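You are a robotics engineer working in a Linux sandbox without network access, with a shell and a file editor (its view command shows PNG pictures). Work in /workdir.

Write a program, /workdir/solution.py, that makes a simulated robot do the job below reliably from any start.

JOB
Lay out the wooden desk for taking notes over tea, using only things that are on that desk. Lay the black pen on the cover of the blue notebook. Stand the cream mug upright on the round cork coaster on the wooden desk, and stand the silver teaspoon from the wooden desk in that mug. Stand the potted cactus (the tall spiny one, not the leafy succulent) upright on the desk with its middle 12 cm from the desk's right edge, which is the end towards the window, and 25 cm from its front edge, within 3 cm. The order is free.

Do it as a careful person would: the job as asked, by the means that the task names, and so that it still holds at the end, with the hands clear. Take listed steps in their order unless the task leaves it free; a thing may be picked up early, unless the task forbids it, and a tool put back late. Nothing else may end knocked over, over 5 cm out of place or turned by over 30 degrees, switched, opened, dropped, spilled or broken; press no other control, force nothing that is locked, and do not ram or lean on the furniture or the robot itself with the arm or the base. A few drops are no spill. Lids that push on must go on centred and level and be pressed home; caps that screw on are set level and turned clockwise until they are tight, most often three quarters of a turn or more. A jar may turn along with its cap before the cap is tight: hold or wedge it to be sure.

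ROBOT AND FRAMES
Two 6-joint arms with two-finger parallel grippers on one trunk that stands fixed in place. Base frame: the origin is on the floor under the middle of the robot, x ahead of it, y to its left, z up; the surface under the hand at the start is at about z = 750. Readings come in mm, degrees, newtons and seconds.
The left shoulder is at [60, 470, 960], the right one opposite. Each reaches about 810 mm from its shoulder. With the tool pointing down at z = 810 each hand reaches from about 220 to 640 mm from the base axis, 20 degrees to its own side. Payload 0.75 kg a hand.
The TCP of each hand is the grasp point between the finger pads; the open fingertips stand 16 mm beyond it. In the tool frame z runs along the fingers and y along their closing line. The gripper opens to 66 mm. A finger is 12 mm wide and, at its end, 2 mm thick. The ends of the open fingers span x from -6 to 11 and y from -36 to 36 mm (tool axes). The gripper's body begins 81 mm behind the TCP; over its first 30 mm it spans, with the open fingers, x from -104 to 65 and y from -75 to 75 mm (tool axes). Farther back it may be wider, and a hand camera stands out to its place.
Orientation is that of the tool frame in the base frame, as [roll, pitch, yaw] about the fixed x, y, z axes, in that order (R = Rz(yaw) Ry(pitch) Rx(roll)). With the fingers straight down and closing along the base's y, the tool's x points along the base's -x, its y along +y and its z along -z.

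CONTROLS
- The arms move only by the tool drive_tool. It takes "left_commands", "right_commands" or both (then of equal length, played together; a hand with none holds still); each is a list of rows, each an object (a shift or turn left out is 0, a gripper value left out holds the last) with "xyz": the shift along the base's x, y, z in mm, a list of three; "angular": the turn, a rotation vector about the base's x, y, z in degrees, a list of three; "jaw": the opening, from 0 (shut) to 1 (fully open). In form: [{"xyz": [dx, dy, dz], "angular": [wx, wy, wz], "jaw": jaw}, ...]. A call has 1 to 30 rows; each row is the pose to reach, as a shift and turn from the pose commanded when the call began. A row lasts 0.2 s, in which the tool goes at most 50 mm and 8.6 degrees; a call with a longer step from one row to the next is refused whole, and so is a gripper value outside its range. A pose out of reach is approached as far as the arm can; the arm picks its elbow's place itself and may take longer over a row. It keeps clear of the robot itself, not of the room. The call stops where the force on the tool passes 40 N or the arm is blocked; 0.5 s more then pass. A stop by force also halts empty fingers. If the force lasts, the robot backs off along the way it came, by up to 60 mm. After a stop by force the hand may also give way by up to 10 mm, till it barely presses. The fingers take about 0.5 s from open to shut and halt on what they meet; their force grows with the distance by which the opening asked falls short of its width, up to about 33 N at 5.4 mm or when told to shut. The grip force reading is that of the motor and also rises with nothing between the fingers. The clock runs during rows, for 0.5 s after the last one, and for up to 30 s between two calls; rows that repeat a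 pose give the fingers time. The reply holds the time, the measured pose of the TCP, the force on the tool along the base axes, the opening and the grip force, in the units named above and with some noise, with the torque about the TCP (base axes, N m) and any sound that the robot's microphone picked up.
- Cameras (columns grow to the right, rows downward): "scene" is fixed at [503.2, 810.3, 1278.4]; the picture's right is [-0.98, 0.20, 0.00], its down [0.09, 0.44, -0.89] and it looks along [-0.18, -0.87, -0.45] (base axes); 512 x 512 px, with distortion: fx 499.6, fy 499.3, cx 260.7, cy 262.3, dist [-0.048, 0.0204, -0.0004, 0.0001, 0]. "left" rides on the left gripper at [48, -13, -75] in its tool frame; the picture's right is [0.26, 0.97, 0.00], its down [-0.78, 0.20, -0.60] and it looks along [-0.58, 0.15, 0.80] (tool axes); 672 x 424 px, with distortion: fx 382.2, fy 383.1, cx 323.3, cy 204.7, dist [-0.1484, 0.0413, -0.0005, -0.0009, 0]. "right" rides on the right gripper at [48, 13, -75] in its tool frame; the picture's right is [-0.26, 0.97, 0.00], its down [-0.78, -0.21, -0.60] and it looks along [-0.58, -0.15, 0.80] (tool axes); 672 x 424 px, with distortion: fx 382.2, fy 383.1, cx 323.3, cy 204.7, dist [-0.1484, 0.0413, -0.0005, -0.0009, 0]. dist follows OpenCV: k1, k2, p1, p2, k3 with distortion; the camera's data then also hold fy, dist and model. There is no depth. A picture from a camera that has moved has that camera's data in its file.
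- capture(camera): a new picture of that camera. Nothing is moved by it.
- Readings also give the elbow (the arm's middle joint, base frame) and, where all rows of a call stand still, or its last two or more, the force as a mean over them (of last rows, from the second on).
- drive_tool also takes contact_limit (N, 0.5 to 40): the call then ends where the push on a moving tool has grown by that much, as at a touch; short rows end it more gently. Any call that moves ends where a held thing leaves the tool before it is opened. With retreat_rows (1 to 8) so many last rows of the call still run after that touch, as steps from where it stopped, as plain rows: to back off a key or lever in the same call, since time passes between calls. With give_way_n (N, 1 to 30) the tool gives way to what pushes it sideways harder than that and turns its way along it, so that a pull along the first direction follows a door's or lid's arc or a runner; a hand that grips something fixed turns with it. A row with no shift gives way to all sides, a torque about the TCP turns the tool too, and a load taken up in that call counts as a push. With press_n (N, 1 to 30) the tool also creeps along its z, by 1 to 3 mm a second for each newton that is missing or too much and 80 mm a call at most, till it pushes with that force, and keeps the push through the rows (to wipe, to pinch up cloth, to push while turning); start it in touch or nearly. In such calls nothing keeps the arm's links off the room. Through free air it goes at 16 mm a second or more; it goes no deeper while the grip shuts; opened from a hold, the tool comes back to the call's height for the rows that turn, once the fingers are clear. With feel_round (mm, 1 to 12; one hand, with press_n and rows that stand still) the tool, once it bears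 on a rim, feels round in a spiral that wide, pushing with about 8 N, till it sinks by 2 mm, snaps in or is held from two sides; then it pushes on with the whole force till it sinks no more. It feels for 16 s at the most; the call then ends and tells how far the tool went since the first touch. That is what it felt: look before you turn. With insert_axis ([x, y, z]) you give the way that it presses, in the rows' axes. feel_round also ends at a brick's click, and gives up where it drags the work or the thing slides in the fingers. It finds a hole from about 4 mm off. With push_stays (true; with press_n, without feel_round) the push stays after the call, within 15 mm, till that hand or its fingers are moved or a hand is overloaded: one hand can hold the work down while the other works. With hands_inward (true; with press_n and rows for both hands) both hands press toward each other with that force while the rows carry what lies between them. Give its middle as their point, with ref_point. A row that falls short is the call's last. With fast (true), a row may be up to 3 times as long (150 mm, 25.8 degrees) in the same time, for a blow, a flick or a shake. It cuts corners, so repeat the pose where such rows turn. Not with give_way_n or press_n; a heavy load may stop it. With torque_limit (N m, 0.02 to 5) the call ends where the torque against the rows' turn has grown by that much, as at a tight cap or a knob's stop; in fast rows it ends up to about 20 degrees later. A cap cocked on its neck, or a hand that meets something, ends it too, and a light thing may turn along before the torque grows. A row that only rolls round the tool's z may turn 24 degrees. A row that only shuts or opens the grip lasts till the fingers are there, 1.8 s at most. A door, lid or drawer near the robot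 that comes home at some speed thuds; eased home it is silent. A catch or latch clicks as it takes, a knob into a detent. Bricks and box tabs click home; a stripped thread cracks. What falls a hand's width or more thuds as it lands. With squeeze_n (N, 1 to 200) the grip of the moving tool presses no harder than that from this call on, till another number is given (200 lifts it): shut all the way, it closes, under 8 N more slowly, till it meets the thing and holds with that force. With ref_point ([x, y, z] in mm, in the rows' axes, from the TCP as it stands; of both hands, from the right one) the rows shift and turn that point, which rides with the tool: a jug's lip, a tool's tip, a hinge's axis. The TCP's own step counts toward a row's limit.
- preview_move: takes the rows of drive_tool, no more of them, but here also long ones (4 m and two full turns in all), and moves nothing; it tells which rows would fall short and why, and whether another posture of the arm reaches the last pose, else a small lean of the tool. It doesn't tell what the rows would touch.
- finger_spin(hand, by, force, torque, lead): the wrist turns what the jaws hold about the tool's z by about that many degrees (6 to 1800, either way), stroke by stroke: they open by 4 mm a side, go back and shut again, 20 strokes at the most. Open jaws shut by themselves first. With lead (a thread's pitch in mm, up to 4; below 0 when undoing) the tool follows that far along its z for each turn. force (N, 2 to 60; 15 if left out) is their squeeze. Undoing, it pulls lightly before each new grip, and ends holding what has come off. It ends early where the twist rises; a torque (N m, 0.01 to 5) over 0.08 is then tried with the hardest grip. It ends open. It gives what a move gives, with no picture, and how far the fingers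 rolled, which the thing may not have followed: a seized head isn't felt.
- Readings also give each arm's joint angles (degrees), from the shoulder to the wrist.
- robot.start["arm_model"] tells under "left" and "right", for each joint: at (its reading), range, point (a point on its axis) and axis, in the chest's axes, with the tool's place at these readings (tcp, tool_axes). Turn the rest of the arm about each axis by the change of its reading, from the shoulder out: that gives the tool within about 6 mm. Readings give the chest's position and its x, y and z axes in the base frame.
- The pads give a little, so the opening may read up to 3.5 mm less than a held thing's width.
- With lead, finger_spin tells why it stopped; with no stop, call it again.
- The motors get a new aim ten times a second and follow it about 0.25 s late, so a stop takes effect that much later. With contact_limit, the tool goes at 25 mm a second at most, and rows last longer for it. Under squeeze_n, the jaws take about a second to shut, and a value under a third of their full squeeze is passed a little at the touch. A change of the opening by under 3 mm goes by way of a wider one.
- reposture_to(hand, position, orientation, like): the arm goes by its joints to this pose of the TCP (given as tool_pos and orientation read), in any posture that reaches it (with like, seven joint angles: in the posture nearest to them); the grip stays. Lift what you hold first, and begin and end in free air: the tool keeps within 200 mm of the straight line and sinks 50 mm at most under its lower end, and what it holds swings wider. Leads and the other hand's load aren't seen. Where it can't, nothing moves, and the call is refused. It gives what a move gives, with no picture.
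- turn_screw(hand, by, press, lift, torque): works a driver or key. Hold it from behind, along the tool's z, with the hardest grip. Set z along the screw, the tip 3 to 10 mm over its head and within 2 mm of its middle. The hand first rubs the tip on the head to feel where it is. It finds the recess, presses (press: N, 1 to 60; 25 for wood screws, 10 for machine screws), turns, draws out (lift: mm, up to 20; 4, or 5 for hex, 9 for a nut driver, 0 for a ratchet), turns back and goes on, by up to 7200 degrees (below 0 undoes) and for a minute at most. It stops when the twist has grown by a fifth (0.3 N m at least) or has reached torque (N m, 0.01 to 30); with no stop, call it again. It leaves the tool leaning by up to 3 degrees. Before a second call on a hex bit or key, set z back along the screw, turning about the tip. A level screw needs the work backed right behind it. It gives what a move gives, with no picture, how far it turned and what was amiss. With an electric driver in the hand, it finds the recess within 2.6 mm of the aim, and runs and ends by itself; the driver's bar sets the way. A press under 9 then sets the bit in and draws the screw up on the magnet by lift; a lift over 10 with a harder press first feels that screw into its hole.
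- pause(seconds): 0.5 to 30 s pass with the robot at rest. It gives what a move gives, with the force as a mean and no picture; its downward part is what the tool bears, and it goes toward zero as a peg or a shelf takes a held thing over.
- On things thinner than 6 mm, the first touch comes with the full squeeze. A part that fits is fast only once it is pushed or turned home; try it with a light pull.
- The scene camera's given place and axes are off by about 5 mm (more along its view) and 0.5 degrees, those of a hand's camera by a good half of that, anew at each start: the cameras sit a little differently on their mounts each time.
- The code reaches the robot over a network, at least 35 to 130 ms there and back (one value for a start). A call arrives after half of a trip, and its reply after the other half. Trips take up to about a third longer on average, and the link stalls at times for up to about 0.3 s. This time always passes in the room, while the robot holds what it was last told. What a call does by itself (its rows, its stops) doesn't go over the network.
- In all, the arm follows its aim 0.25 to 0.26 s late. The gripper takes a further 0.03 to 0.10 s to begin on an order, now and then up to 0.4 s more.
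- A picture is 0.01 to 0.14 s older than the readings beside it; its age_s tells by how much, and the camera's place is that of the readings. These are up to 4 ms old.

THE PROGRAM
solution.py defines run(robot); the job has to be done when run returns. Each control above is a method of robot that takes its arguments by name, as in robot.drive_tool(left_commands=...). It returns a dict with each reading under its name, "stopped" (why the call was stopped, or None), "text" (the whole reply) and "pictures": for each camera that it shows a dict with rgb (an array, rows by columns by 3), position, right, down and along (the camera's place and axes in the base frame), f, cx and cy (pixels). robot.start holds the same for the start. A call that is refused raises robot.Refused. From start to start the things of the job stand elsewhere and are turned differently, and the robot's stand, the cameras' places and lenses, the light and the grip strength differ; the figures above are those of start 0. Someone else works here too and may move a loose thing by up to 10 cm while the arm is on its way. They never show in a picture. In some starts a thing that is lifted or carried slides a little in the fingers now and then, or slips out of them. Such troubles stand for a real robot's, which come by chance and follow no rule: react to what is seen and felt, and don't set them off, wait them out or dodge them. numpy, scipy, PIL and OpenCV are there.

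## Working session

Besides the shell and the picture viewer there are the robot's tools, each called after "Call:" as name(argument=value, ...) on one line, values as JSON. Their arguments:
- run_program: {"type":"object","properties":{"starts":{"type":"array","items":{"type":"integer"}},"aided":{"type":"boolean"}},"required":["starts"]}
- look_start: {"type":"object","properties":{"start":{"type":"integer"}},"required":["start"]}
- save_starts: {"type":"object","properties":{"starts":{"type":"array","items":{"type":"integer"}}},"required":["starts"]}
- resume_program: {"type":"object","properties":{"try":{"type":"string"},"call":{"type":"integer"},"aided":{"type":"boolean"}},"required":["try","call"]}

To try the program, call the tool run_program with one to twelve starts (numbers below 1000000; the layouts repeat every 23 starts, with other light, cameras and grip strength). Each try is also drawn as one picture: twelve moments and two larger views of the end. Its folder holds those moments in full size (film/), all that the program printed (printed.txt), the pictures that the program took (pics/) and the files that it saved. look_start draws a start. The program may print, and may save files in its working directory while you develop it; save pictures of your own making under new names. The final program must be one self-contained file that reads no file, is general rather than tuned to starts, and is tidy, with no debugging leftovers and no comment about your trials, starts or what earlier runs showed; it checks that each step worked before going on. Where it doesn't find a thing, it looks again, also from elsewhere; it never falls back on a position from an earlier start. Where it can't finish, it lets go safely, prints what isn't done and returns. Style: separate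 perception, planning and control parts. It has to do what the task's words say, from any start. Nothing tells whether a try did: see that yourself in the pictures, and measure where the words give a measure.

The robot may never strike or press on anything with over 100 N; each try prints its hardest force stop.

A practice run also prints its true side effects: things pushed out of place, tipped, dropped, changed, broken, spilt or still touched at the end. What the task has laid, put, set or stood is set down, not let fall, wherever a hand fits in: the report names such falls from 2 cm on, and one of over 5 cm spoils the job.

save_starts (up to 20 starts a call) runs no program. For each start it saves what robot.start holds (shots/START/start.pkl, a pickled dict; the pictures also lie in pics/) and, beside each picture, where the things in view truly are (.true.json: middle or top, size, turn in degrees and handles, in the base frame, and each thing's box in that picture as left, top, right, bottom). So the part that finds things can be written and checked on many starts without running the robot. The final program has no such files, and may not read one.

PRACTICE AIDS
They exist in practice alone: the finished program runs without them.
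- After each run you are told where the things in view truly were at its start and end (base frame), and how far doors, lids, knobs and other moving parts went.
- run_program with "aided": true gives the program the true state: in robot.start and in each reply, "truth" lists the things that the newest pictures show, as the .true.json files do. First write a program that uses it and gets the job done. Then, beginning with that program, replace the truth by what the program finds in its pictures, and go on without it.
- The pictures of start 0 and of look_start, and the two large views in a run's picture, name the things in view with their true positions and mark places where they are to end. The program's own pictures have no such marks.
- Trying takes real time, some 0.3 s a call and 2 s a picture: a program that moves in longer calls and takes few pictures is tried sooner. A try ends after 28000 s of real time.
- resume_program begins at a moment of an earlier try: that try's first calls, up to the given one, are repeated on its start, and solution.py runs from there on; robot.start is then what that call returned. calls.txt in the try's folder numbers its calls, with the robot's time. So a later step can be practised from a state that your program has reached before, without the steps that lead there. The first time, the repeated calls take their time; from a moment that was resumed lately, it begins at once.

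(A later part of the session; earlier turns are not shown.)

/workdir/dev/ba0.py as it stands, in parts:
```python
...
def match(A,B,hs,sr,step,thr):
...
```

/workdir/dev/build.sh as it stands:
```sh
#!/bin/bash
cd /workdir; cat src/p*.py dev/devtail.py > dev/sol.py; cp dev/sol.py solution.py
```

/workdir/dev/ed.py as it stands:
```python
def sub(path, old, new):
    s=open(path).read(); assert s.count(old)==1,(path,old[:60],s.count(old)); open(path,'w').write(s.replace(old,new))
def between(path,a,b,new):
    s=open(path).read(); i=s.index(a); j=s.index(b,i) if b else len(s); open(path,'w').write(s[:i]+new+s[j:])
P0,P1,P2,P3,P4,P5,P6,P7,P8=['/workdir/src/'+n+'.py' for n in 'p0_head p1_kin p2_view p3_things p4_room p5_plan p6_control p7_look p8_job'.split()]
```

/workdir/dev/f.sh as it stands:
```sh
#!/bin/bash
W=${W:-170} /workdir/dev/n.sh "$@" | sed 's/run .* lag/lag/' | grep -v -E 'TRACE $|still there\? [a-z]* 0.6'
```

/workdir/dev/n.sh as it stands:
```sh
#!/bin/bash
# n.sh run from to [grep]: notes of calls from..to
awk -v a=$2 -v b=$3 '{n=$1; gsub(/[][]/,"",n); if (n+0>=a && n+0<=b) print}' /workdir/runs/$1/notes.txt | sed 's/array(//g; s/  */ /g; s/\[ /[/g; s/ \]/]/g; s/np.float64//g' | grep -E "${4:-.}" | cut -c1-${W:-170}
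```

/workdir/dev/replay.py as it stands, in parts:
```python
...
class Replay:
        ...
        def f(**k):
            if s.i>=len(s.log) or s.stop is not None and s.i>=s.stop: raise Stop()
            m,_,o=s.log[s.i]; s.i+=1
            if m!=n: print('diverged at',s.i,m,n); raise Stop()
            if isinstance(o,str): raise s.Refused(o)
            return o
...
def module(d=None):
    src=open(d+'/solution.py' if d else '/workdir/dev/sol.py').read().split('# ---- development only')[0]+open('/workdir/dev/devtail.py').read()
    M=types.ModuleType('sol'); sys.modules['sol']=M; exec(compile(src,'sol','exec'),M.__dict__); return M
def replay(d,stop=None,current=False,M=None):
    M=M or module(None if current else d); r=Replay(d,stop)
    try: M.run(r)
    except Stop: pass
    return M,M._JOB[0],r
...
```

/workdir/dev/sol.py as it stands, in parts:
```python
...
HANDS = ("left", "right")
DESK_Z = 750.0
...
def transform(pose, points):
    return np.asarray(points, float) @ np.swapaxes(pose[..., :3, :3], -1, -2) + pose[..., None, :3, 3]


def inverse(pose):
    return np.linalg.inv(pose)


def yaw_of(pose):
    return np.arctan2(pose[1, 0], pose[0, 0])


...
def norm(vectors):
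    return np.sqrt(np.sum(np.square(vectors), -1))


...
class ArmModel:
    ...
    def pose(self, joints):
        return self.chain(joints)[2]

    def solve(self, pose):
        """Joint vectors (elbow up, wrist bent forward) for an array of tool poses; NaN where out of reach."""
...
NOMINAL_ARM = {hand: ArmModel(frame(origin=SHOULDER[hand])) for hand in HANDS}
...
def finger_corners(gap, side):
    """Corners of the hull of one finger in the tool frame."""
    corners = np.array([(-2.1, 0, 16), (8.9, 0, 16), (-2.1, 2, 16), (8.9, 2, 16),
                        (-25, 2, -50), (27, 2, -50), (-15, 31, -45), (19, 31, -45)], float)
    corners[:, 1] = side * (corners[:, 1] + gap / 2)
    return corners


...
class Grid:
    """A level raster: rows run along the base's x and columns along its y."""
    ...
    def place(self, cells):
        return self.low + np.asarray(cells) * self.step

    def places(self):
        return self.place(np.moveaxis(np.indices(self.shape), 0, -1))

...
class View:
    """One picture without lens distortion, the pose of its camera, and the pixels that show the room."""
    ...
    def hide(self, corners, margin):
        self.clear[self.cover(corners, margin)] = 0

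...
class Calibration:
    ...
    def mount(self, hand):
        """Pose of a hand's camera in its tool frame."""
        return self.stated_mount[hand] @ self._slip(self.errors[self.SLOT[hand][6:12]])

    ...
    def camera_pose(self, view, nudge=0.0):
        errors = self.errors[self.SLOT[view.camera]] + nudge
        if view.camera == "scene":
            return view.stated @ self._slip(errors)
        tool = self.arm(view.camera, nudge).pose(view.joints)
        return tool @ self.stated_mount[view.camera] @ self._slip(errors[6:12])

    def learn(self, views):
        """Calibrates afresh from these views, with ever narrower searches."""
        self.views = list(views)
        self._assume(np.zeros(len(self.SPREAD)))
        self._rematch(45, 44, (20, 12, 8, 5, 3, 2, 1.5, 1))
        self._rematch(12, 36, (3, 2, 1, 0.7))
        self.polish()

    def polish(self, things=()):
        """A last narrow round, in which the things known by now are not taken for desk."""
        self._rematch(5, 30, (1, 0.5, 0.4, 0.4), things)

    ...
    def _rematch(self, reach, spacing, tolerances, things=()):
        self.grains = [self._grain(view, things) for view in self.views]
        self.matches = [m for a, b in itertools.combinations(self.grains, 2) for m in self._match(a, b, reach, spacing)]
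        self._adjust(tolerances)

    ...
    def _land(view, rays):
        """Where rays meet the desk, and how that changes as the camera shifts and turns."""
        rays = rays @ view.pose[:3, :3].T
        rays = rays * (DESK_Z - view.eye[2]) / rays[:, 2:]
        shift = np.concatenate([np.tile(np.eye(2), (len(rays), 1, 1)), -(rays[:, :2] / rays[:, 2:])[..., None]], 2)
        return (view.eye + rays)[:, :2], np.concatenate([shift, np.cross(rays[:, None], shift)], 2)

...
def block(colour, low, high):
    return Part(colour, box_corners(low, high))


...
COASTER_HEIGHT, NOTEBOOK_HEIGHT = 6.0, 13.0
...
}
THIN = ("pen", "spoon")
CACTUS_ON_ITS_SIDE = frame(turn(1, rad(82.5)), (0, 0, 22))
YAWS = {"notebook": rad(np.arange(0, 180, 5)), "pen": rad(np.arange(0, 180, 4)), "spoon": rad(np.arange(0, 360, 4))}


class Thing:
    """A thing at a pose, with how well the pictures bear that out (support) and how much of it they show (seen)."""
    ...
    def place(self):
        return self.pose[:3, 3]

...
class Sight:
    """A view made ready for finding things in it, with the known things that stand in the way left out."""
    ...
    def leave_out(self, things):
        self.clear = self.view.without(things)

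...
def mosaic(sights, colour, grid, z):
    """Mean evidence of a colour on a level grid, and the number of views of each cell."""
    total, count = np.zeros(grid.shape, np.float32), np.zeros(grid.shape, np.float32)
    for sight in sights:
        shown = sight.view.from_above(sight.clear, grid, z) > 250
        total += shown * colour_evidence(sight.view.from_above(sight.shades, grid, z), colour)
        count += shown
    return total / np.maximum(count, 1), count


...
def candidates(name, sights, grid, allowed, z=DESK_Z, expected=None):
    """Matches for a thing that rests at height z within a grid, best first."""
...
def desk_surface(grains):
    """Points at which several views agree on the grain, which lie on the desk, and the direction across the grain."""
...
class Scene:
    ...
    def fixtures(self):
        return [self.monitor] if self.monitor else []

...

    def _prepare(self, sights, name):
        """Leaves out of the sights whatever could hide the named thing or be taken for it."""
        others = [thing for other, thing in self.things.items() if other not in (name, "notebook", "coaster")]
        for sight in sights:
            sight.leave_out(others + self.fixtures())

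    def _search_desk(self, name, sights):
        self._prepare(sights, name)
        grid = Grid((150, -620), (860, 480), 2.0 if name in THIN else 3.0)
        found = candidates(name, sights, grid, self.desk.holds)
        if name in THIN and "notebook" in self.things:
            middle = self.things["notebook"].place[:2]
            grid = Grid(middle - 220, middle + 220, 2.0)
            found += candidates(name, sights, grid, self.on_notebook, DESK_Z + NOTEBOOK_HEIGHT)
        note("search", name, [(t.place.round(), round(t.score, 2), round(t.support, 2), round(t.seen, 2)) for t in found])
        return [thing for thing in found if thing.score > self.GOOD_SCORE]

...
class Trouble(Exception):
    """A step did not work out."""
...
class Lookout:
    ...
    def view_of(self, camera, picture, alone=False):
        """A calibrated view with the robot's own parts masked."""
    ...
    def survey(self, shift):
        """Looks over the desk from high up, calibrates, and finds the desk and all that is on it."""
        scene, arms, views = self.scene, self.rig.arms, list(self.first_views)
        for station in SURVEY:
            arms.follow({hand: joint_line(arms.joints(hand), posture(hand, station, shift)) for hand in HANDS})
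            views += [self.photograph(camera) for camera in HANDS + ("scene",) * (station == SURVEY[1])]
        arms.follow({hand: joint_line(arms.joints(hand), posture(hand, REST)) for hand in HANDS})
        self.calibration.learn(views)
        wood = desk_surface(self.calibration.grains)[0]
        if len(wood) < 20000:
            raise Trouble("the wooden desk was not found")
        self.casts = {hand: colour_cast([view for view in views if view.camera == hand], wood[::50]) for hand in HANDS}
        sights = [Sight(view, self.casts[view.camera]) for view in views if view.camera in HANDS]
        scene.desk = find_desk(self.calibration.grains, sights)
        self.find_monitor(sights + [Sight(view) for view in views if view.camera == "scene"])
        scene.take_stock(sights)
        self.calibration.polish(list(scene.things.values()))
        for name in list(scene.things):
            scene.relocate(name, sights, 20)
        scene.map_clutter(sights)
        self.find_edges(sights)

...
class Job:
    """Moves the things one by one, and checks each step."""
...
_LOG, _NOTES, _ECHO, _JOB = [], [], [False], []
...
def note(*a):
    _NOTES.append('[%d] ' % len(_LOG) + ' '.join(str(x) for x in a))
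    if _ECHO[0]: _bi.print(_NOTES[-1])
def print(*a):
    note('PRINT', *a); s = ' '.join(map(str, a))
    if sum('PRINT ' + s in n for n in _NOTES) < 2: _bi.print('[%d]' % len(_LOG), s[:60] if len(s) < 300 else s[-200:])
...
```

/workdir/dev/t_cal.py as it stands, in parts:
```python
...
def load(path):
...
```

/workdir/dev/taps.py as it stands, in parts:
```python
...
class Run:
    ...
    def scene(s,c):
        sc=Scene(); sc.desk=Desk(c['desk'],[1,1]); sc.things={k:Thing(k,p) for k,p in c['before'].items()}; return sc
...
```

View /workdir/runs/024_start702333/film.png

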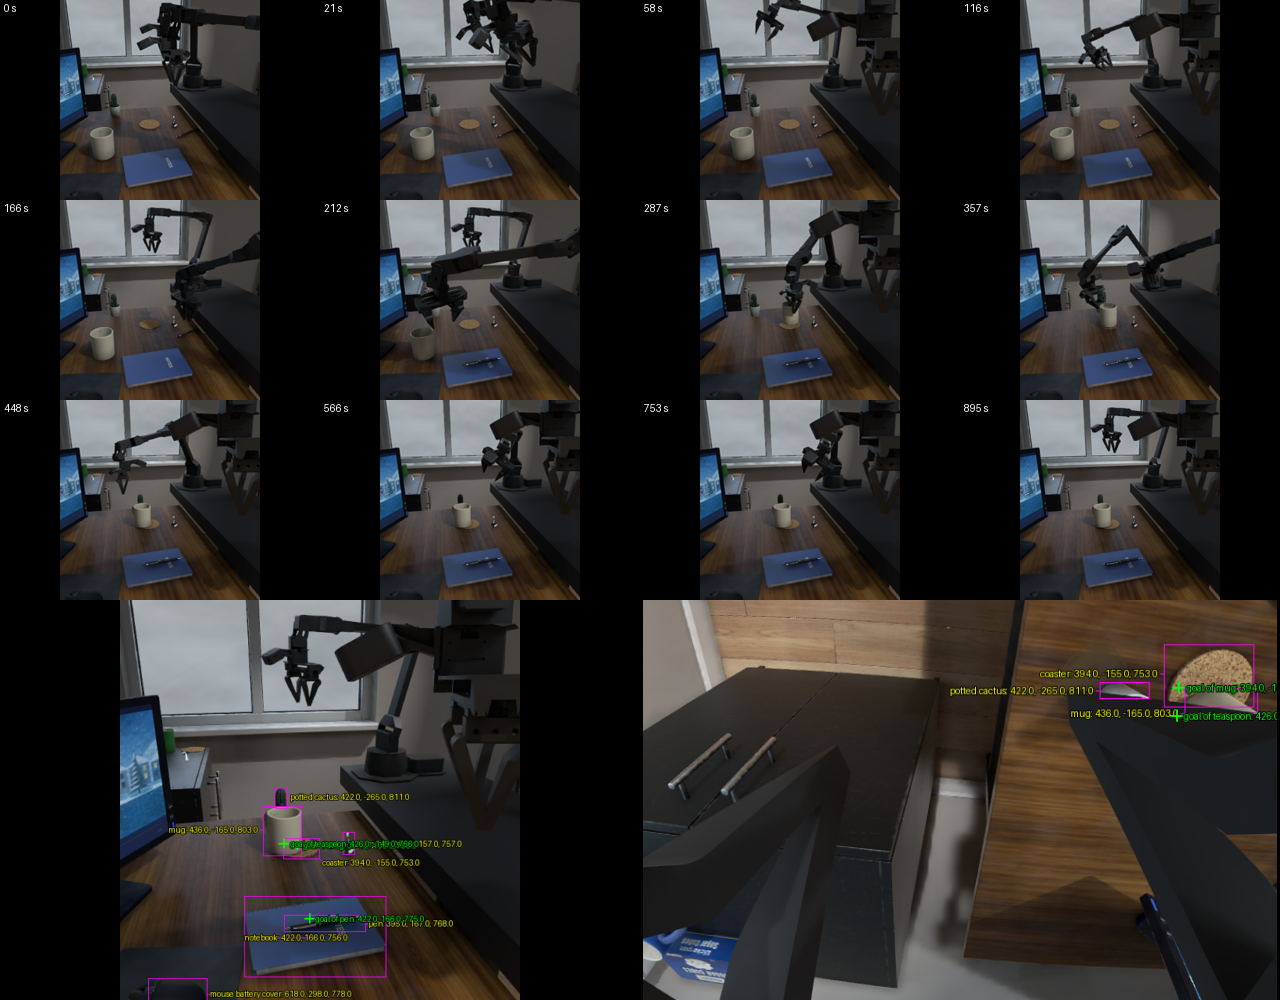

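```bash
cd /workdir && dev/build.sh && cat dev/pic.py && ls runs/024_start702333/pics | grep png | tr '\n' ' ' | cut -c1-900
```

```text
# pic.py run:call ... -> view/p.png
import sys,pickle,numpy as np,cv2,os
ims=[];C={}
for a in sys.argv[1:]:
    r,i=a.split(':'); C[r]=C.get(r) or pickle.load(open('runs/%s/rec.pkl'%r,'rb'))[1]
    (k,p),=C[r][int(i)-1][2]['pictures'].items(); im=cv2.resize(np.array(p['rgb'],np.uint8),(448,283),interpolation=cv2.INTER_AREA); cv2.putText(im,a[9:]+k,(5,15),0,.5,(255,255,0)); ims.append(im)
n=min(len(ims),3)
while len(ims)%n: ims.append(0*ims[0])
cv2.imwrite('view/p.png',np.vstack([np.hstack(ims[i:i+n]) for i in range(0,len(ims),n)])[...,::-1])
000_left.png 000_right.png 000_scene.png 003_left.png 004_right.png 006_left.png 007_right.png 008_scene.png 010_left.png 011_right.png 014_left.png 015_right.png 017_left.png 018_right.png 021_left.png 022_right.png 024_left.png 025_right.png 030_left.png 033_right.png 038_left.png 042_right.png 046_left.png 050_right.png 055_right.png 057_right.png 061_left.png 063_left.png 065_left.png 069_right.png 073_left.png 075_left.png 083_left.png 091_left.png 094_right.png 104_left.png 108_left.png 110_left.png 114_left.png 116_left.png 119_left.png 123_left.png 131_left.png 133_right.png 135_right.png 138_right.png 145_right.png 148_right.png 151_right.png 153_right.png 156_right.png 164_right.png 166_left.png 169_left.png 171_left.png 179_right.png 182_right.png 185_right.png 191_right.png 198_right.png 201_left.png 203_left.png 205_left.png 209_left.png 210_right.png 216_right.png 219_right
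```

Call:
run_program(starts=[702333,17420], aided=true)

```text
start 702333: the program ran to its end; ended at 893 s after 413 calls; force stops 0; side effects: none; picture: runs/025_start702333/film.png
truly, at the start (base frame, mm): potted cactus middle [557.0, -303.0, 811.0], turned 94.0 degrees; desk window end top [320.0, -180.0, 750.0], turned -90.0 degrees; pen middle [238.0, -31.0, 755.0], turned -154.0 degrees; notebook middle [422.0, 166.0, 756.0], turned 93.0 degrees; mug middle [600.0, 44.0, 797.0], turned -77.0 degrees; coaster top [393.0, -153.0, 756.0], turned -174.0 degrees; teaspoon middle [267.0, -157.0, 757.0], turned 75.0 degrees; coaster middle [393.0, -153.0, 753.0], turned -174.0 degrees; night mode button middle [675.0, -139.0, 888.0], slid to -0.0 (shut 0.0, open 1.0); monitor power button middle [675.0, -139.0, 865.0], slid to -0.0 (shut 0.0, open 1.0); mouse battery cover middle [618.0, 298.0, 778.0], turned -102.0 degrees; computer mouse middle [641.0, 293.0, 764.0], turned -102.0 degrees; menu mouse button middle [667.0, 272.0, 777.0], slid to -0.0 (shut 0.0, open 1.0)
truly, at the end (base frame, mm): potted cactus middle [420.0, -255.0, 811.0], turned 124.0 degrees; desk window end top [320.0, -180.0, 750.0], turned -90.0 degrees; pen middle [404.0, 151.0, 768.0], turned -177.0 degrees; notebook middle [422.0, 166.0, 756.0], turned 93.0 degrees; mug middle [399.0, -156.0, 803.0], turned -117.0 degrees; teaspoon middle [267.0, -157.0, 757.0], turned 75.0 degrees; coaster middle [393.0, -152.0, 753.0], turned -174.0 degrees; mouse battery cover middle [618.0, 298.0, 778.0], turned -102.0 degrees
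truly, parts that move: night mode button slides from 0 (shut) to 1 (open) mm: -0 at the start, -0 to -0 on the way, -0 at the end; monitor power button slides from 0 (shut) to 1 (open) mm: -0 at the start, -0 to -0 on the way, -0 at the end; menu mouse button slides from 0 (shut) to 1 (open) mm: -0 at the start, -0 to -0 on the way, -0 at the end; main mouse button slides from 0 (shut) to 1 (open) mm: -0 at the start, -0 to -0 on the way, -0 at the end; right arrow key slides from 0 (shut) to 1 (open) mm: -0 at the start, -0 to -0 on the way, -0 at the end; scroll wheel turns from 0 (shut) to 360 (open) degrees: -0 at the start, -0 to -0 on the way, -0 at the end; down arrow key slides from 0 (shut) to 1 (open) mm: -0 at the start, -0 to -0 on the way, -0 at the end; monitor screen turns from 0 (shut) to 20 (open) degrees: -0.1 at the start, -0.1 to -0.1 on the way, -0.1 at the end
[82] mug: it does not sit in the fingers as it did
[222] spoon: the spoon was not found
[413] Not done: the teaspoon does not stand in the mug
cpu 209 calls 413

start 17420: the program ran to its end; ended at 311 s after 162 calls; force stops 0; side effects: none; picture: runs/025_start17420/film.png
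truly, at the start (base frame, mm): potted cactus middle [544.0, -506.0, 811.0], turned 72.0 degrees; desk window end top [276.0, -247.0, 750.0], turned -135.0 degrees; pen middle [351.0, -88.0, 755.0], turned -175.0 degrees; notebook middle [525.0, -37.0, 756.0], turned -134.0 degrees; mug middle [640.0, -259.0, 797.0], turned -77.0 degrees; coaster top [458.0, -236.0, 756.0], turned -44.0 degrees; teaspoon middle [290.0, -226.0, 757.0], turned 76.0 degrees; night mode button middle [556.0, -469.0, 888.0], slid to -0.0 (shut 0.0, open 1.0); monitor power button middle [556.0, -469.0, 865.0], slid to -0.0 (shut 0.0, open 1.0); coaster middle [458.0, -236.0, 753.0], turned -44.0 degrees
truly, at the end (base frame, mm): potted cactus middle [286.0, -380.0, 811.0], turned 132.0 degrees; desk window end top [276.0, -247.0, 750.0], turned -135.0 degrees; pen middle [501.0, -59.0, 768.0], turned 137.0 degrees; notebook middle [525.0, -37.0, 756.0], turned -134.0 degrees; mug middle [449.0, -250.0, 803.0], turned -118.0 degrees; coaster top [458.0, -236.0, 756.0], turned -44.0 degrees; teaspoon middle [474.0, -241.0, 824.0], turned 148.0 degrees; night mode button middle [556.0, -469.0, 888.0], slid to -0.0 (shut 0.0, open 1.0); monitor power button middle [556.0, -469.0, 865.0], slid to -0.0 (shut 0.0, open 1.0); coaster middle [458.0, -236.0, 753.0], turned -44.0 degrees
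truly, parts that move: night mode button slides from 0 (shut) to 1 (open) mm: -0 at the start, -0 to -0 on the way, -0 at the end; monitor power button slides from 0 (shut) to 1 (open) mm: -0 at the start, -0 to -0 on the way, -0 at the end; monitor screen turns from 0 (shut) to 20 (open) degrees: -0.1 at the start, -0.1 to -0.1 on the way, -0.1 at the end; monitor neck turns from 0 (shut) to -30 (open) degrees: 0 at the start, 0 to 0 on the way, 0 at the end; menu mouse button slides from 0 (shut) to 1 (open) mm: -0 at the start, -0 to -0 on the way, -0 at the end; scroll wheel turns from 0 (shut) to 360 (open) degrees: -0 at the start, -0 to -0 on the way, -0 at the end; main mouse button slides from 0 (shut) to 1 (open) mm: -0 at the start, -0 to -0 on the way, -0 at the end
cpu 70 calls 162
```

```bash
cd /workdir && W=200 dev/f.sh 025_start702333 0 100 "search\|desk\|monitor\|relocate\|PRINT\|in grip\|confirm" | head -40; grep "search spoon" runs/025_start702333/notes.txt | cut -c1-220
```

```text
[41] search spoon [(array([235., -35., 750.]), 0.37, 0.59, 3.72), (array([259., -24., 750.]), 0.34, 0.52, 3.68), (array([210., -43., 750.]), 0.25, 0.45, 3.45), (array([371., 216., 763.]), 0.08, 0.21, 7.5), (array([507., 
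[214] search spoon [(array([ 264., -161.,  750.]), 0.2, 0.43, 2.05), (array([176.,  79., 750.]), 0.15, 0.35, 0.59), (array([ 274., -148.,  750.]), 0.13, 0.3, 1.87), (array([440., 104., 763.]), 0.07, 0.27, 2.22), (array([
[269] search spoon [(array([ 273., -155.,  750.]), 0.24, 0.49, 1.83), (array([174.,  80., 750.]), 0.15, 0.49, 0.39), (array([ 354., -254.,  750.]), 0.01, 0.03, 1.51), (array([464., 105., 763.]), 0.08, 0.27, 2.08), (array
[295] search spoon [(array([ 272., -156.,  750.]), 0.23, 0.51, 1.89), (array([ 252., -145.,  750.]), 0.12, 0.27, 1.7), (array([ 321., -145.,  750.]), 0.09, 0.21, 1.83), (array([457., 104., 763.]), 0.07, 0.25, 2.18), (arr
[321] search spoon [(array([ 265., -161.,  750.]), 0.2, 0.42, 2.12), (array([176.,  78., 750.]), 0.16, 0.37, 0.63), (array([544., 184., 750.]), 0.1, 0.23, 1.46), (array([501., 174., 763.]), 0.06, 0.17, 1.29), (array([392
[345] search spoon [(array([ 257., -164.,  750.]), 0.27, 0.49, 2.03), (array([ 271., -148.,  750.]), 0.17, 0.35, 2.05), (array([176.,  78., 750.]), 0.15, 0.37, 0.55), (array([458., 104., 763.]), 0.07, 0.25, 2.18), (array
[371] search spoon [(array([ 267., -157.,  750.]), 0.19, 0.42, 2.21), (array([178.,  80., 750.]), 0.14, 0.33, 0.74), (array([173.,  42., 750.]), 0.14, 0.33, 0.7), (array([473., 107., 763.]), 0.07, 0.25, 2.01), (array([50
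[395] search spoon [(array([ 258., -166.,  750.]), 0.27, 0.49, 2.0), (array([ 272., -148.,  750.]), 0.14, 0.32, 2.11), (array([788.,  88., 750.]), 0.08, 0.18, 1.11), (array([446., 105., 763.]), 0.07, 0.28, 2.18), (array(
```

```bash
cd /workdir && W=170 dev/f.sh 025_start702333 0 100 "search|desk|monitor|relocate|PRINT|in grip|confirm" | head -34; cat > dev/cal.py <<'EOF'
# calibration of recorded surveys: python dev/cal.py runs/...
import sys,pickle,types,glob,numpy as np
sys.path.insert(0,'/workdir/dev')
from replay import module
def views_of(M,start,log):
    rob=types.SimpleNamespace(start=start); job=M.Job(rob); v=list(job.lookout.first_views)
    for n,k,o in log:
        if n=='drive_tool': job.arms.reply=o
        else: v.append(job.lookout.view_of(k['camera'],o['pictures'][k['camera']]))
        if len(v)==17: break
    return job,v
if __name__=='__main__':
    M=module()
    for d in sys.argv[1:]:
        job,v=views_of(M,*pickle.load(open(d+'/rec.pkl','rb'))); c=job.rig.calibration; f=c._rematch
        def g(*a):
            f(*a); ms=[M.norm(np.einsum('nij,nj->ni',w,c._land(*p)[0]-c._land(*q)[0])) for p,q,w in c.matches]
            def cnt(s): x=[m for m,(p,q,w) in zip(ms,c.matches) if {p[0].camera,q[0].camera}==s]; x=np.concatenate(x+[[]]); return '%d/%d'%((x<a[2][-1]*1.5).sum(),len(x))
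            print(a[0],'LL',cnt({'left'}),'RR',cnt({'right'}),'LR',cnt({'left','right'}),np.degrees(c.errors[:6]),np.degrees(c.errors[18:24]))
        c._rematch=g; c.learn(v); print(d,'wood',len(M.desk_surface(c.grains)[0]))
EOF
python3 dev/cal.py runs/025_start702333 runs/022_start189
```

```text
[23] desk [154.35 -370.34] -2.04 -0.04 [True True] 0.3119888298996284
[29] monitor 14 0.38 2735 [488. 308. 1441. 476.]
[35] monitor 16 0.35 24783 [503. 250. 799. 763.]
[41] monitor 18 0.35 45035 [500. 250. 792. 756.]
[41] search mug [([601., 69., 750.]), 0.37, 0.56, 5.67), ([605., 68., 750.]), 0.28, 0.43, 5.67), ([596., 370., 750.]), 0.1, 0.16, 3.72)]
[41] search cactus [([544., -308., 750.]), 0.47, 0.76, 7.0), ([551., -310., 750.]), 0.19, 0.44, 6.9), ([844., 396., 750.]), 0.12, 0.32, 2.27), ([512., -296., 772.]), 0.11
[41] search notebook [([427., 171., 750.]), 0.61, 0.77, 6.35), ([410., 170., 750.]), 0.38, 0.49, 6.39), ([455., 163., 750.]), 0.17, 0.21, 6.72)]
[41] search coaster [([380., -157., 750.]), 0.61, 0.74, 6.63), ([401., -147., 750.]), 0.18, 0.25, 6.71), ([379., -150., 750.]), 0.15, 0.23, 6.45)]
[41] search pen [([244., -28., 750.]), 0.69, 0.84, 3.77), ([229., -36., 750.]), 0.65, 0.83, 3.68), ([268., -17., 750.]), 0.57, 0.75, 3.61), ([381., 149., 763.]), 0.12, 0.
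[41] search spoon [([235., -35., 750.]), 0.37, 0.59, 3.72), ([259., -24., 750.]), 0.34, 0.52, 3.68), ([210., -43., 750.]), 0.25, 0.45, 3.45), ([371., 216., 763.]), 0.08, 
[41] relocate mug [601. 69. 750.] [([600.5, 68.7, 750.]), 0.38, 0.56, 5.68), ([600.5, 68.7, 750.]), 0.28, 0.56, 5.69), ([606., 68., 750.]), 0.25, 0.39, 5.67), ([584.5, 57
[41] relocate cactus [544. -308. 750.] [([544. , -307.9, 750.]), 0.49, 0.76, 7.0), ([544. , -307.9, 750.]), 0.38, 0.76, 7.0), ([528.7, -289.8, 772.]), 0.14, 0.37, 6.8), (
[41] relocate notebook [427. 171. 750.] [([426.4, 171.6, 750.]), 0.63, 0.77, 6.35), ([427.5, 171.6, 750.]), 0.61, 0.76, 6.36), ([426.3, 171.4, 750.]), 0.38, 0.77, 6.35), 
[41] relocate coaster [380. -157. 750.] [([380.5, -157.3, 750.]), 0.63, 0.74, 6.62), ([380.5, -157.3, 750.]), 0.37, 0.74, 6.62), ([375.2, -156.6, 750.]), 0.19, 0.28, 6.42
[41] relocate pen [244. -28. 750.] [([230.4, -34.8, 750.]), 0.68, 0.85, 3.68), ([252.9, -24.3, 750.]), 0.68, 0.82, 3.83), ([244.6, -28.2, 750.]), 0.42, 0.85, 3.78)]
[41] desk [153.54 -370.23] -2.03 -0.03 [True True] 0.3751810093257288
[43] relocate pen [230. -35. 750.] [([251.5, -25.4, 750.]), 0.7, 0.82, 0.95), ([258.2, -22.1, 750.]), 0.63, 0.81, 0.88), ([236.5, -33. , 750.]), 0.58, 0.77, 0.97), ([236.
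[45] confirm pen [-10.2 -3.7 0.] -0.2 0.85 0.65
[57] in grip [(0.72, 1.0, 1, 7), (0.66, 1.04, 2, 10), (0.65, 0.68, 36, 11)]
[57] relocate notebook [426. 172. 750.] [([410.9, 155.9, 750.]), 0.38, 0.53, 0.98), ([413.2, 171.3, 750.]), 0.22, 0.44, 0.95), ([437.8, 182.3, 750.]), 0.17, 0.23, 1.12), 
[66] relocate pen [411. 156. 763.] [([409.6, 155.4, 763.]), 0.57, 0.77, 1.0), ([425.8, 156.1, 763.]), 0.46, 0.66, 1.0), ([388.1, 154. , 763.]), 0.38, 0.58, 1.0), ([413.9,
[69] relocate mug [600. 69. 750.] [([601.4, 69.2, 750.]), 0.44, 0.67, 1.0), ([601.4, 68.7, 750.]), 0.33, 0.67, 1.0), ([649.3, 81.5, 750.]), 0.12, 0.19, 0.94), ([644.4, 59
[71] confirm mug [1.2 0.1 0.] 0.0 0.78 0.42
[82] PRINT mug: it does not sit in the fingers as it did
[87] relocate mug [566. 104. 750.] [([572.4, 103.8, 750.]), 0.41, 0.64, 1.0), ([572.4, 103.8, 750.]), 0.32, 0.64, 1.0), ([611.9, 113.1, 750.]), 0.12, 0.2, 1.0), ([633.5, 
[89] relocate mug [572. 104. 750.] [([572., 102., 750.]), 0.31, 0.5, 1.0), ([572.7, 103.4, 750.]), 0.28, 0.56, 1.0), ([595.1, 156.3, 750.]), 0.08, 0.14, 1.0), ([615.7, 12
[91] confirm mug [1.6 3.5 0.] -0.0 0.81 0.42
45 LL 226/305 RR 548/604 LR 0/285 [-0.25 -0.43  0.02  2.56  1.96  2.77] [ 0.94  0.46  0.24 -3.24  0.49  1.98]
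12 LL 529/542 RR 838/942 LR 7/90 [-0.36 -0.57 -0.02  2.67  2.06  2.8 ] [ 0.84  0.52  0.25 -3.24  0.48  1.96]
5 LL 681/718 RR 1102/1344 LR 3/42 [-0.37 -0.62  0.02  2.64  2.04  2.81] [ 0.73  0.58  0.23 -3.23  0.48  1.96]
runs/025_start702333 wood 267570
45 LL 286/360 RR 542/603 LR 34/292 [-1.05 -0.13 -0.21  2.7   1.94  3.11] [ 0.77  0.34  0.23 -3.33  0.54  1.99]
12 LL 631/649 RR 832/920 LR 633/667 [-1.13 -0.48 -0.23  2.81  2.07  3.12] [ 0.68  0.47  0.25 -3.3   0.5   1.98]
5 LL 860/894 RR 1215/1341 LR 903/936 [-1.2  -0.56 -0.2   2.8   2.07  3.12] [ 0.6   0.44  0.29 -3.29  0.49  1.98]
runs/022_start189 wood 432349
```

```bash
cd /workdir && python3 - <<'EOF'
import sys; sys.path.insert(0,'/workdir/dev')
from ed import *
sub(P2,'''        """Calibrates afresh from these views, with ever narrower searches."""
''','''        """Calibrates afresh from these views, with ever narrower searches.

        The first search sets each arm right in itself; the two arms' views may only begin to match after that.
        """
''')
sub(P2,'''        self._rematch(45, 44, (20, 12, 8, 5, 3, 2, 1.5, 1))
''','''        for reach in (45, 45, 70):
            self._rematch(reach, 44, (20, 12, 8, 5, 3, 2, 1.5, 1))
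            if self.hands_agree():
                break
''')
sub(P2,'''    def polish(self, things=()):
''','''    def hands_agree(self):
        """Whether both hands' cameras put a good part of the wood that they share in the same places."""
        misses = [norm(self._land(*a)[0] - self._land(*b)[0]) for a, b, _ in self.matches
                  if {a[0].camera, b[0].camera} == set(HANDS)]
        note("hands agree", sum(np.sum(miss < 3) for miss in misses), sum(map(len, misses)))
        return sum(np.sum(miss < 3) for miss in misses) > 50 + 0.3 * sum(map(len, misses))

    def polish(self, things=()):
''')
sub(P7,'''        wood = desk_surface(self.calibration.grains)[0]
        if len(wood) < 20000:
            raise Trouble("the wooden desk was not found")
''','''        if not self.calibration.hands_agree():
            raise Trouble("the two hands' pictures of the wooden desk do not match")
        wood = desk_surface(self.calibration.grains)[0]
''')
EOF
dev/build.sh; mkdir -p surveys; cat > dev/cal2.py <<'EOF'
# calibration on all recorded surveys: python dev/cal2.py PART NPARTS
import sys,pickle,glob,os,numpy as np,time
sys.path.insert(0,'/workdir/dev')
from replay import module
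from cal import views_of
M=module(); by={}
for d in sorted(glob.glob('runs/*/rec.pkl')): by[int(d.split('start')[1].split('/')[0])]=d
for s in sorted(by)[int(sys.argv[1])::int(sys.argv[2])]:
    try:
        start,log=pickle.load(open(by[s],'rb')); job,v=views_of(M,start,log); del log
        c=job.rig.calibration; M._NOTES.clear(); t=time.process_time(); c.learn(v); c.hands_agree()
        print(s,by[s][5:8],' '.join('/'.join(n.split()[3:]) for n in M._NOTES),'wood',len(M.desk_surface(c.grains)[0])//1000,'t %.0f'%(time.process_time()-t),'waists',np.degrees(c.errors[[0,18]]),flush=True)
    except Exception as e: print(s,by[s],'ERR',repr(e)[:60],flush=True)
EOF
(OMP_NUM_THREADS=1 python3 dev/cal2.py 0 2 > view/cal0.txt & OMP_NUM_THREADS=1 python3 dev/cal2.py 1 2 > view/cal1.txt; wait); cat view/cal0.txt view/cal1.txt | wc -l; grep -h "702333\|ERR" view/cal?.txt; python3 - <<'EOF'
import numpy as np
R=[l.split() for f in '01' for l in open('/workdir/view/cal%s.txt'%f) if 'ERR' not in l]
rows=[(r[0],[tuple(map(int,x.split('/'))) for x in r[2:r.index('wood')]],int(r[r.index('wood')+1])) for r in R]
print('rounds',np.bincount([len(r[1])-1 for r in rows]))
print('first round inliers pct',np.percentile([r[1][0][0] for r in rows],[0,5,25,50,75,100]))
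for r in sorted(rows,key=lambda r:r[1][-1][0]-.3*r[1][-1][1])[:4]: print('final worst',r)
for r in sorted(rows,key=lambda r:r[1][-2][0]-.3*r[1][-2][1])[:4]: print('wide worst',r)
EOF
```

```text
68
702333 025 0/285 297/390 771/850 wood 411 t 7 waists [-0.95  0.91]
rounds [ 0 28 40]
first round inliers pct [  0.     0.    30.25 101.5  200.25 364.  ]
final worst ('203', [(105, 192), (184, 245), (460, 545)], 322)
final worst ('103', [(177, 288), (517, 628)], 352)
final worst ('213', [(31, 204), (185, 367), (560, 688)], 325)
final worst ('1', [(27, 331), (215, 374), (580, 724)], 255)
wide worst ('216', [(152, 334), (802, 907)], 354)
wide worst ('183', [(140, 280), (766, 818)], 424)
wide worst ('10', [(235, 572), (1276, 1449)], 400)
wide worst ('157', [(134, 225), (635, 713)], 358)
```

```bash
cd /workdir && ls runs/024_start17420/pics | grep png | tr '\n' ' ' | cut -c240-640; grep -h "^17420" view/cal?.txt; cat > dev/pics.py <<'EOF'
# pics.py RUN FROM TO -> view/p.png, from the pics folder
import sys,glob,cv2,numpy as np,os
ims=[]
for f in sorted(glob.glob('runs/%s/pics/*.png'%sys.argv[1])):
    b=os.path.basename(f)
    if int(sys.argv[2])<=int(b[:3])<=int(sys.argv[3]):
        im=cv2.resize(cv2.imread(f),(336,212),interpolation=cv2.INTER_AREA); cv2.putText(im,b[:-4],(5,15),0,.5,(0,255,255)); ims.append(im)
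while len(ims)%4: ims.append(0*ims[0])
cv2.imwrite('view/p.png',np.vstack([np.hstack(ims[i:i+4]) for i in range(0,len(ims),4)]))
EOF
python3 dev/pics.py 024_start17420 44 118
```

```text
.png 032_left.png 036_right.png 040_right.png 043_right.png 048_right.png 050_right.png 053_right.png 055_right.png 060_right.png 066_right.png 068_right.png 071_right.png 074_right.png 080_right.png 089_right.png 091_left.png 102_right.png 105_right.png 108_right.png 113_right.png 121_right.png 124_left.png 126_right.png 128_left.png 133_left.png 134_right.png 139_right.png 143_right.png 145_right
17420 025 275/447 1002/1132 wood 362 t 6 waists [-0.36 -0.37]
```

View /workdir/view/p.png

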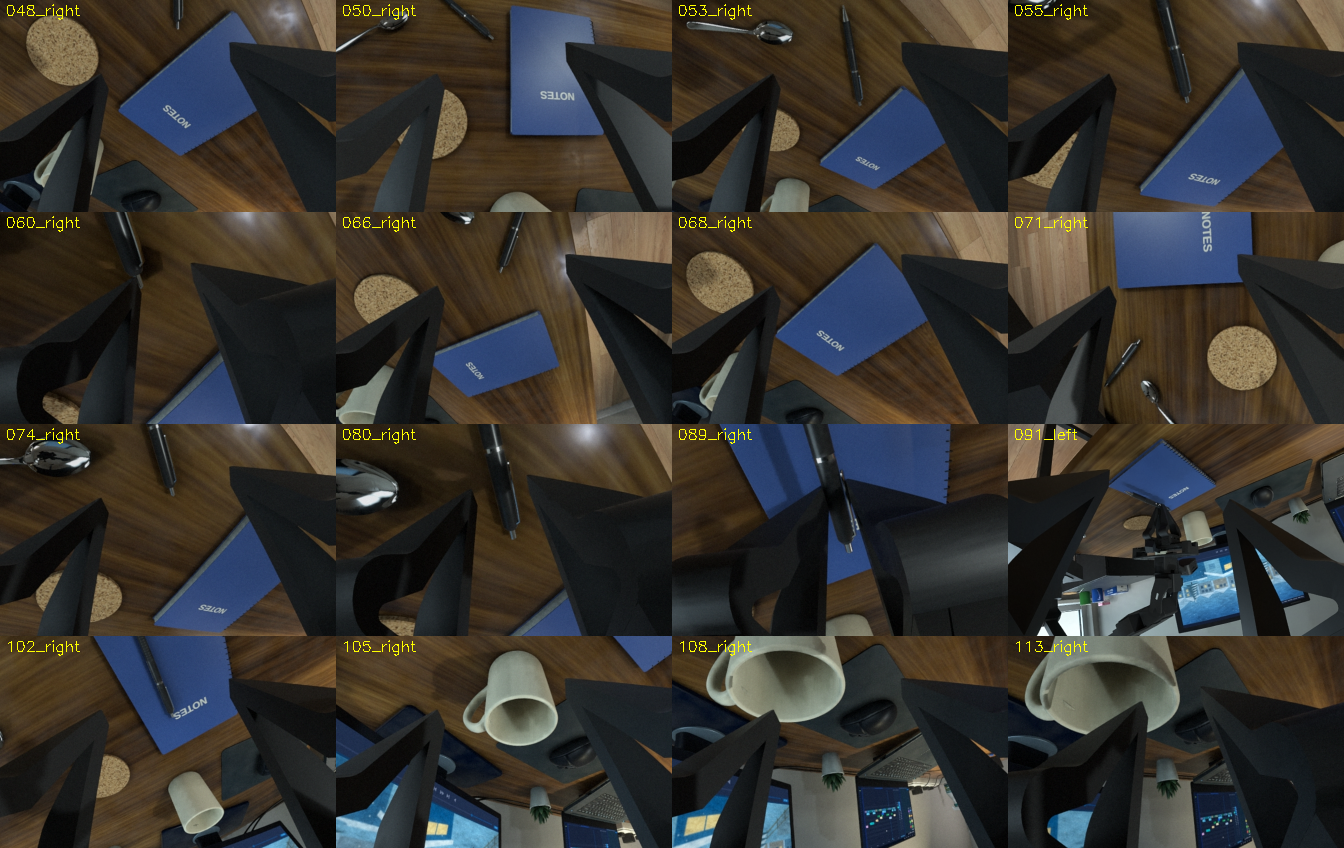

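```bash
cd /workdir && cat > dev/pen1.py <<'EOF'
import pickle,glob,numpy as np
for name,tn in (('pen','pen'),('spoon','teaspoon')):
  E=[]
  for d in sorted(glob.glob('runs/0[12]*/taps.pkl')):
    C,S=pickle.load(open(d,'rb'))
    for c in C:
        if c['name']==name and c['fn']=='relocate' and c['result'] and tn in c['truth'] and '702333' not in d:
            P=c['after'][name]; e=(np.array(c['truth'][tn]['centre'])-P[:3,3])@P[:3,:3]
            E.append((abs(e[0]),abs(e[1]),d[5:-9],c['call'],len(c['ids'])))
  print(name,len(E),np.percentile([e[0] for e in E],[50,75,90,97,100]).round(1))
  for e in sorted(E,reverse=True)[:6]: print('  %.0f %.0f'%e[:2],*e[2:])
EOF
python3 dev/pen1.py; cat runs/024_start17420/pics/048_right.json | tr -d ' \n' | cut -c1-500; echo; cat > dev/pen2.py <<'EOF'
import sys,json,cv2,numpy as np,glob
sys.path.insert(0,'/workdir/dev')
from replay import replay,module
n=min(int(l[1:l.index(']')]) for l in open('runs/025_start17420/notes.txt') if 'plan pen' in l)
M,job,r=replay('runs/025_start17420',n); print(n,job.scene.things['pen'].place)
def sight(i):
    f,=glob.glob('runs/024_start17420/pics/%03d_*.png'%i); p=json.load(open(f[:-3]+'json')); p=p.get('camera',p) if isinstance(p.get('camera'),dict) else p; p['rgb']=cv2.imread(f)[...,::-1]; h=f.split('_')[-1][:-4]
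    c=job.rig.calibration; v=M.View(h,p); v.joints=M.NOMINAL_ARM[h].solve(v.stated@M.inverse(c.stated_mount[h])); v.pose=c.camera_pose(v)
    for s in(-1,1): v.hide(M.transform(v.pose@M.inverse(c.mount(h)),M.finger_corners(28 if i in(60,80) else 66,s)),8)
    return M.Sight(v,job.lookout.casts[h])
if __name__=='__main__':
  p0=job.scene.things['pen']
  for i in (40,43,48,50,53,55,60,66,71,74,80):
    s=sight(i); job.scene.things['pen']=p0; M._NOTES.clear(); job.scene._prepare([s],'pen')
    g=M.Grid(p0.place[:2]-230,p0.place[:2]+230,2.0); f=M.candidates('pen',[s],g,job.scene.desk.holds,750,p0.pose)
    print(i,'tcp',(s.view.pose@M.inverse(job.rig.calibration.mount('right')))[:3,3].round(),[(*t.place[:2].round().astype(int),int(np.degrees(M.yaw_of(t.pose))),round(t.score,2),round(t.support,2),round(t.seen,2)) for t in f[:3]])
EOF
python3 dev/pen2.py
```

```text
pen 293 [ 3.2  7.7 12.  14.5 24.9]
  25 1 013_start1 52 2
  18 4 017_start103 152 1
  17 3 014_start11 182 1
  16 4 021_start174 67 1
  16 1 025_start17420 154 1
  15 0 015_start2 59 1
spoon 265 [ 2.1  3.8  6.2  9.5 68.2]
  68 100 014_start4 135 1
  21 12 014_start4 171 1
  15 14 013_start1 224 1
  14 13 013_start9 110 1
  11 17 014_start15 167 1
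  11 6 013_start6 138 1
{"position":[361.1,-104.1,993.2],"right":[-0.1058,0.9938,-0.0346],"down":[0.8059,0.106,0.5825],"along":[0.5826,0.0337,-0.8121],"f":382.2,"cx":323.3,"cy":204.7,"fy":383.1,"dist":[-0.1484,0.0413,-0.0005,-0.0009,0],"model":"radial","age_s":0.027}

30 [356.3 -87.5 750. ]
40 tcp [ 313. -142.  918.] [(477, -93, 136, 0.66, 0.83, 0.96), (452, -69, 135, 0.64, 0.79, 1.0), (364, -86, 5, 0.62, 0.76, 1.0)]
43 tcp [ 455. -110.  843.] [(502, -113, 135, 0.12, 0.37, 0.89), (525, -135, 136, 0.07, 0.26, 1.0), (483, -208, 115, 0.02, 0.08, 1.0)]
48 tcp [410. -98. 917.] [(496, -108, 135, 0.24, 0.46, 1.0), (465, -78, 135, 0.24, 0.46, 1.0), (493, -105, 135, 0.24, 0.45, 1.0)]
50 tcp [ 508. -187.  942.] [(354, -88, 5, 0.68, 0.89, 0.69), (346, -88, 5, 0.6, 0.88, 0.64), (390, -85, 4, 0.47, 0.64, 0.91)]
53 tcp [ 298. -104.  914.] [(354, -88, 5, 0.68, 0.83, 1.0), (373, -85, 5, 0.57, 0.76, 1.0), (451, -68, 135, 0.53, 0.71, 1.0)]
55 tcp [ 359. -103.  833.] [(495, -111, 135, 0.49, 0.64, 1.0), (458, -74, 135, 0.44, 0.58, 0.95), (352, -88, 4, 0.44, 0.87, 0.66)]
60 tcp [357. -93. 780.] [(481, -97, 135, 0.46, 0.69, 0.59), (486, -102, 135, 0.44, 0.69, 0.62), (460, -76, 135, 0.42, 0.69, 0.63)]
66 tcp [ 311. -141.  915.] [(478, -94, 136, 0.67, 0.83, 0.95), (450, -66, 136, 0.66, 0.81, 1.0), (432, -49, 136, 0.47, 0.63, 1.0)]
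71 tcp [ 510. -138.  952.] [(288, -109, 4, 0.7, 0.92, 0.68), (282, -110, 4, 0.63, 0.92, 0.64), (321, -106, 4, 0.48, 0.65, 0.89)]
74 tcp [ 328. -121.  831.] [(463, -80, 135, 0.65, 0.8, 0.93), (476, -93, 135, 0.6, 0.77, 1.0), (494, -111, 135, 0.59, 0.76, 1.0)]
80 tcp [ 324. -111.  779.] [(282, -108, 4, 0.39, 0.88, 0.45), (312, -106, 7, 0.37, 0.59, 0.66), (340, -102, 7, 0.28, 0.46, 0.84)]
```

```bash
cd /workdir && cp dev/sol.py dev/sol_before.py && python3 - <<'EOF'
import sys; sys.path.insert(0,'/workdir/dev')
from ed import *
sub(P3,'''THIN = ("pen", "spoon")
''','''THIN = ("pen", "spoon")
PAGE_EDGES = ([block("grey", (x - 1, -105, 0), (x + 1, 105, NOTEBOOK_HEIGHT - 2)) for x in (-75, 75)]
              + [block("grey", (-75, y - 1, 0), (75, y + 1, NOTEBOOK_HEIGHT - 2)) for y in (-104, 104)])
''')
sub(P4,'''        for sight in sights:
            sight.leave_out(others + self.fixtures())
''','''        if name in THIN and "notebook" in self.things and (name not in self.things or self.things[name].place[2] < DESK_Z + 15):
            others.append(Thing("notebook", self.things["notebook"].pose, PAGE_EDGES))
        for sight in sights:
            sight.leave_out(others + self.fixtures())
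''')
sub(P4,'''        if name in THIN and "notebook" in self.things and (name not in self.things or self.things[name].place[2] < DESK_Z + 15):
''','''        if name in THIN and "notebook" in self.things and not held:
''')
sub(P4,'def _prepare(self, sights, name):','def _prepare(self, sights, name, held=False):')
sub(P4,'''        self._prepare(sights, name)
        fit = find_in_grip''','''        self._prepare(sights, name, held=True)
        fit = find_in_grip''')
EOF
dev/build.sh; sed -i "s/replay('runs\/025_start17420',n)/replay('runs\/025_start17420',n,True)/" dev/pen2.py; python3 dev/pen2.py; grep -l "taps.pkl" dev/*.py
```

```text
30 [356.3 -87.5 750. ]
40 tcp [ 313. -142.  918.] [(364, -86, 5, 0.62, 0.76, 1.0), (346, -88, 5, 0.55, 0.73, 0.93), (378, -85, 5, 0.51, 0.7, 0.93)]
43 tcp [ 455. -110.  843.] [(469, -189, 147, 0.03, 0.11, 0.75), (477, -255, 98, 0.03, 0.12, 0.46), (483, -208, 115, 0.02, 0.08, 1.0)]
48 tcp [410. -98. 917.] [(573, -61, 45, 0.22, 0.42, 0.81), (560, -75, 45, 0.19, 0.38, 0.85), (535, -100, 45, 0.18, 0.35, 0.92)]
50 tcp [ 508. -187.  942.] [(354, -88, 5, 0.68, 0.89, 0.69), (346, -88, 5, 0.6, 0.88, 0.64), (390, -85, 4, 0.51, 0.68, 0.81)]
53 tcp [ 298. -104.  914.] [(354, -88, 5, 0.68, 0.83, 1.0), (373, -85, 5, 0.6, 0.78, 0.97), (348, -88, 5, 0.56, 0.76, 0.96)]
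55 tcp [ 359. -103.  833.] [(353, -88, 5, 0.58, 0.87, 0.66), (390, -84, 6, 0.51, 0.71, 0.75), (373, -86, 6, 0.51, 0.7, 0.76)]
60 tcp [357. -93. 780.] [(285, -106, 2, 0.15, 0.95, 0.23), (335, -104, 2, 0.15, 0.45, 0.47), (309, -105, 1, 0.14, 0.63, 0.32)]
66 tcp [ 311. -141.  915.] [(303, -107, 6, 0.42, 0.66, 0.63), (281, -109, 5, 0.4, 0.83, 0.48), (335, -104, 6, 0.32, 0.49, 0.83)]
71 tcp [ 510. -138.  952.] [(288, -109, 4, 0.7, 0.92, 0.68), (282, -110, 4, 0.63, 0.92, 0.64), (321, -106, 4, 0.48, 0.65, 0.89)]
74 tcp [ 328. -121.  831.] [(307, -107, 7, 0.3, 0.57, 0.55), (332, -104, 7, 0.26, 0.45, 0.72), (363, -100, 7, 0.2, 0.36, 0.92)]
80 tcp [ 324. -111.  779.] [(282, -108, 4, 0.39, 0.88, 0.45), (312, -106, 7, 0.37, 0.59, 0.66), (340, -102, 7, 0.28, 0.46, 0.84)]
dev/devtail.py
dev/pen1.py
dev/replay.py
dev/sol.py
dev/sol_before.py
dev/taps.py
```

```bash
cd /workdir && cat dev/taps.py | cut -c1-260; python3 - <<'EOF'
import re,glob,collections
S=collections.defaultdict(list)
for f in glob.glob('/workdir/runs/0[12][0-9]*/notes.txt'):
    if f.split('/')[-2]<'017': continue
    L=open(f).read().split('\n'); i=next((i for i,l in enumerate(L) if ' plan ' in l),len(L))
    for l in L[i:]:
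        m=re.match(r'\[\d+\] relocate (pen|spoon|mug|cactus) .*?\]\), ([\d.]+), ([\d.]+), ([\d.]+)\)',l)
        if m and float(m[2])>.3: S[m[1]].append(float(m[4]))
for k,v in S.items(): print(k,len(v),sorted(v)[:12])
EOF
```

```text
import sys,pickle,glob,time; sys.path.insert(0,'/workdir/dev')
from sol import *
import sol
from builtins import print
class Run:
    def __init__(s,d): s.d=d; s.start,s.log=pickle.load(open(d+'/rec.pkl','rb')); s.calls,s.S=pickle.load(open(d+'/taps.pkl','rb'))
    def sight(s,i):
        cam,pose,clear,cast=s.S[i]; v=View(cam,(s.start if isinstance(i,str) else s.log[i-1][2])['pictures'][cam]); v.pose=pose; v.call=i
        v.clear=np.unpackbits(clear)[:v.clear.size].reshape(v.clear.shape)*np.uint8(255); return Sight(v,cast)
    def scene(s,c):
        sc=Scene(); sc.desk=Desk(c['desk'],[1,1]); sc.things={k:Thing(k,p) for k,p in c['before'].items()}; return sc
def runs(pat='runs/*'):
    for f in sorted(glob.glob(pat+'/taps.pkl')): yield Run(f[:-9])
for n in ('relocate','confirm','find_held'): setattr(Scene,n,getattr(Scene,n).__closure__[0].cell_contents)
def crop(sight,centre,things=(),half=90,size=250,text=''):
    v=sight.view; c=v.project(np.array([centre]))[0]; h=min(half*v.lens[0,0]/max((centre-v.eye)@v.pose[:3,2],30),260); k=size/(2*h)
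    im=v.rgb.copy(); im=(255*(im/255.)**.7).astype(np.uint8); im[...,2][sight.clear==0]|=64
    im=cv2.warpAffine(im,np.array([[k,0,-k*(c[0]-h)],[0,k,-k*(c[1]-h)]]),(size,size),flags=cv2.INTER_CUBIC)
    for t,col in zip(things,((0,255,0),(255,0,0),(0,255,255))):
        for p in (v.project(outline(t,v,8)[0])-c+h)*k: cv2.circle(im,(int(p[0]),int(p[1])),0,col,-1)
    cv2.putText(im,text,(3,12),0,.4,(255,255,0)); return im
def sheet(ims,n=6,path='view/q.png'):
    ims=list(ims)
    while len(ims)%n: ims.append(0*ims[0])
    cv2.imwrite(path,np.vstack([np.hstack(ims[i:i+n]) for i in range(0,len(ims),n)])[...,::-1])
pen 146 [0.69, 0.74, 0.79, 0.91, 0.91, 0.91, 0.92, 0.92, 0.95, 0.95, 0.95, 0.95]
spoon 118 [0.74, 0.76, 0.78, 0.82, 0.86, 0.88, 0.89, 0.92, 0.92, 0.93, 0.93, 0.95]
mug 374 [0.64, 0.75, 0.77, 0.79, 0.8, 0.81, 0.82, 0.82, 0.82, 0.84, 0.85, 0.85]
cactus 98 [0.93, 0.93, 0.95, 0.95, 1.0, 1.0, 1.0, 1.0, 1.0, 1.0, 1.0, 1.0]
```

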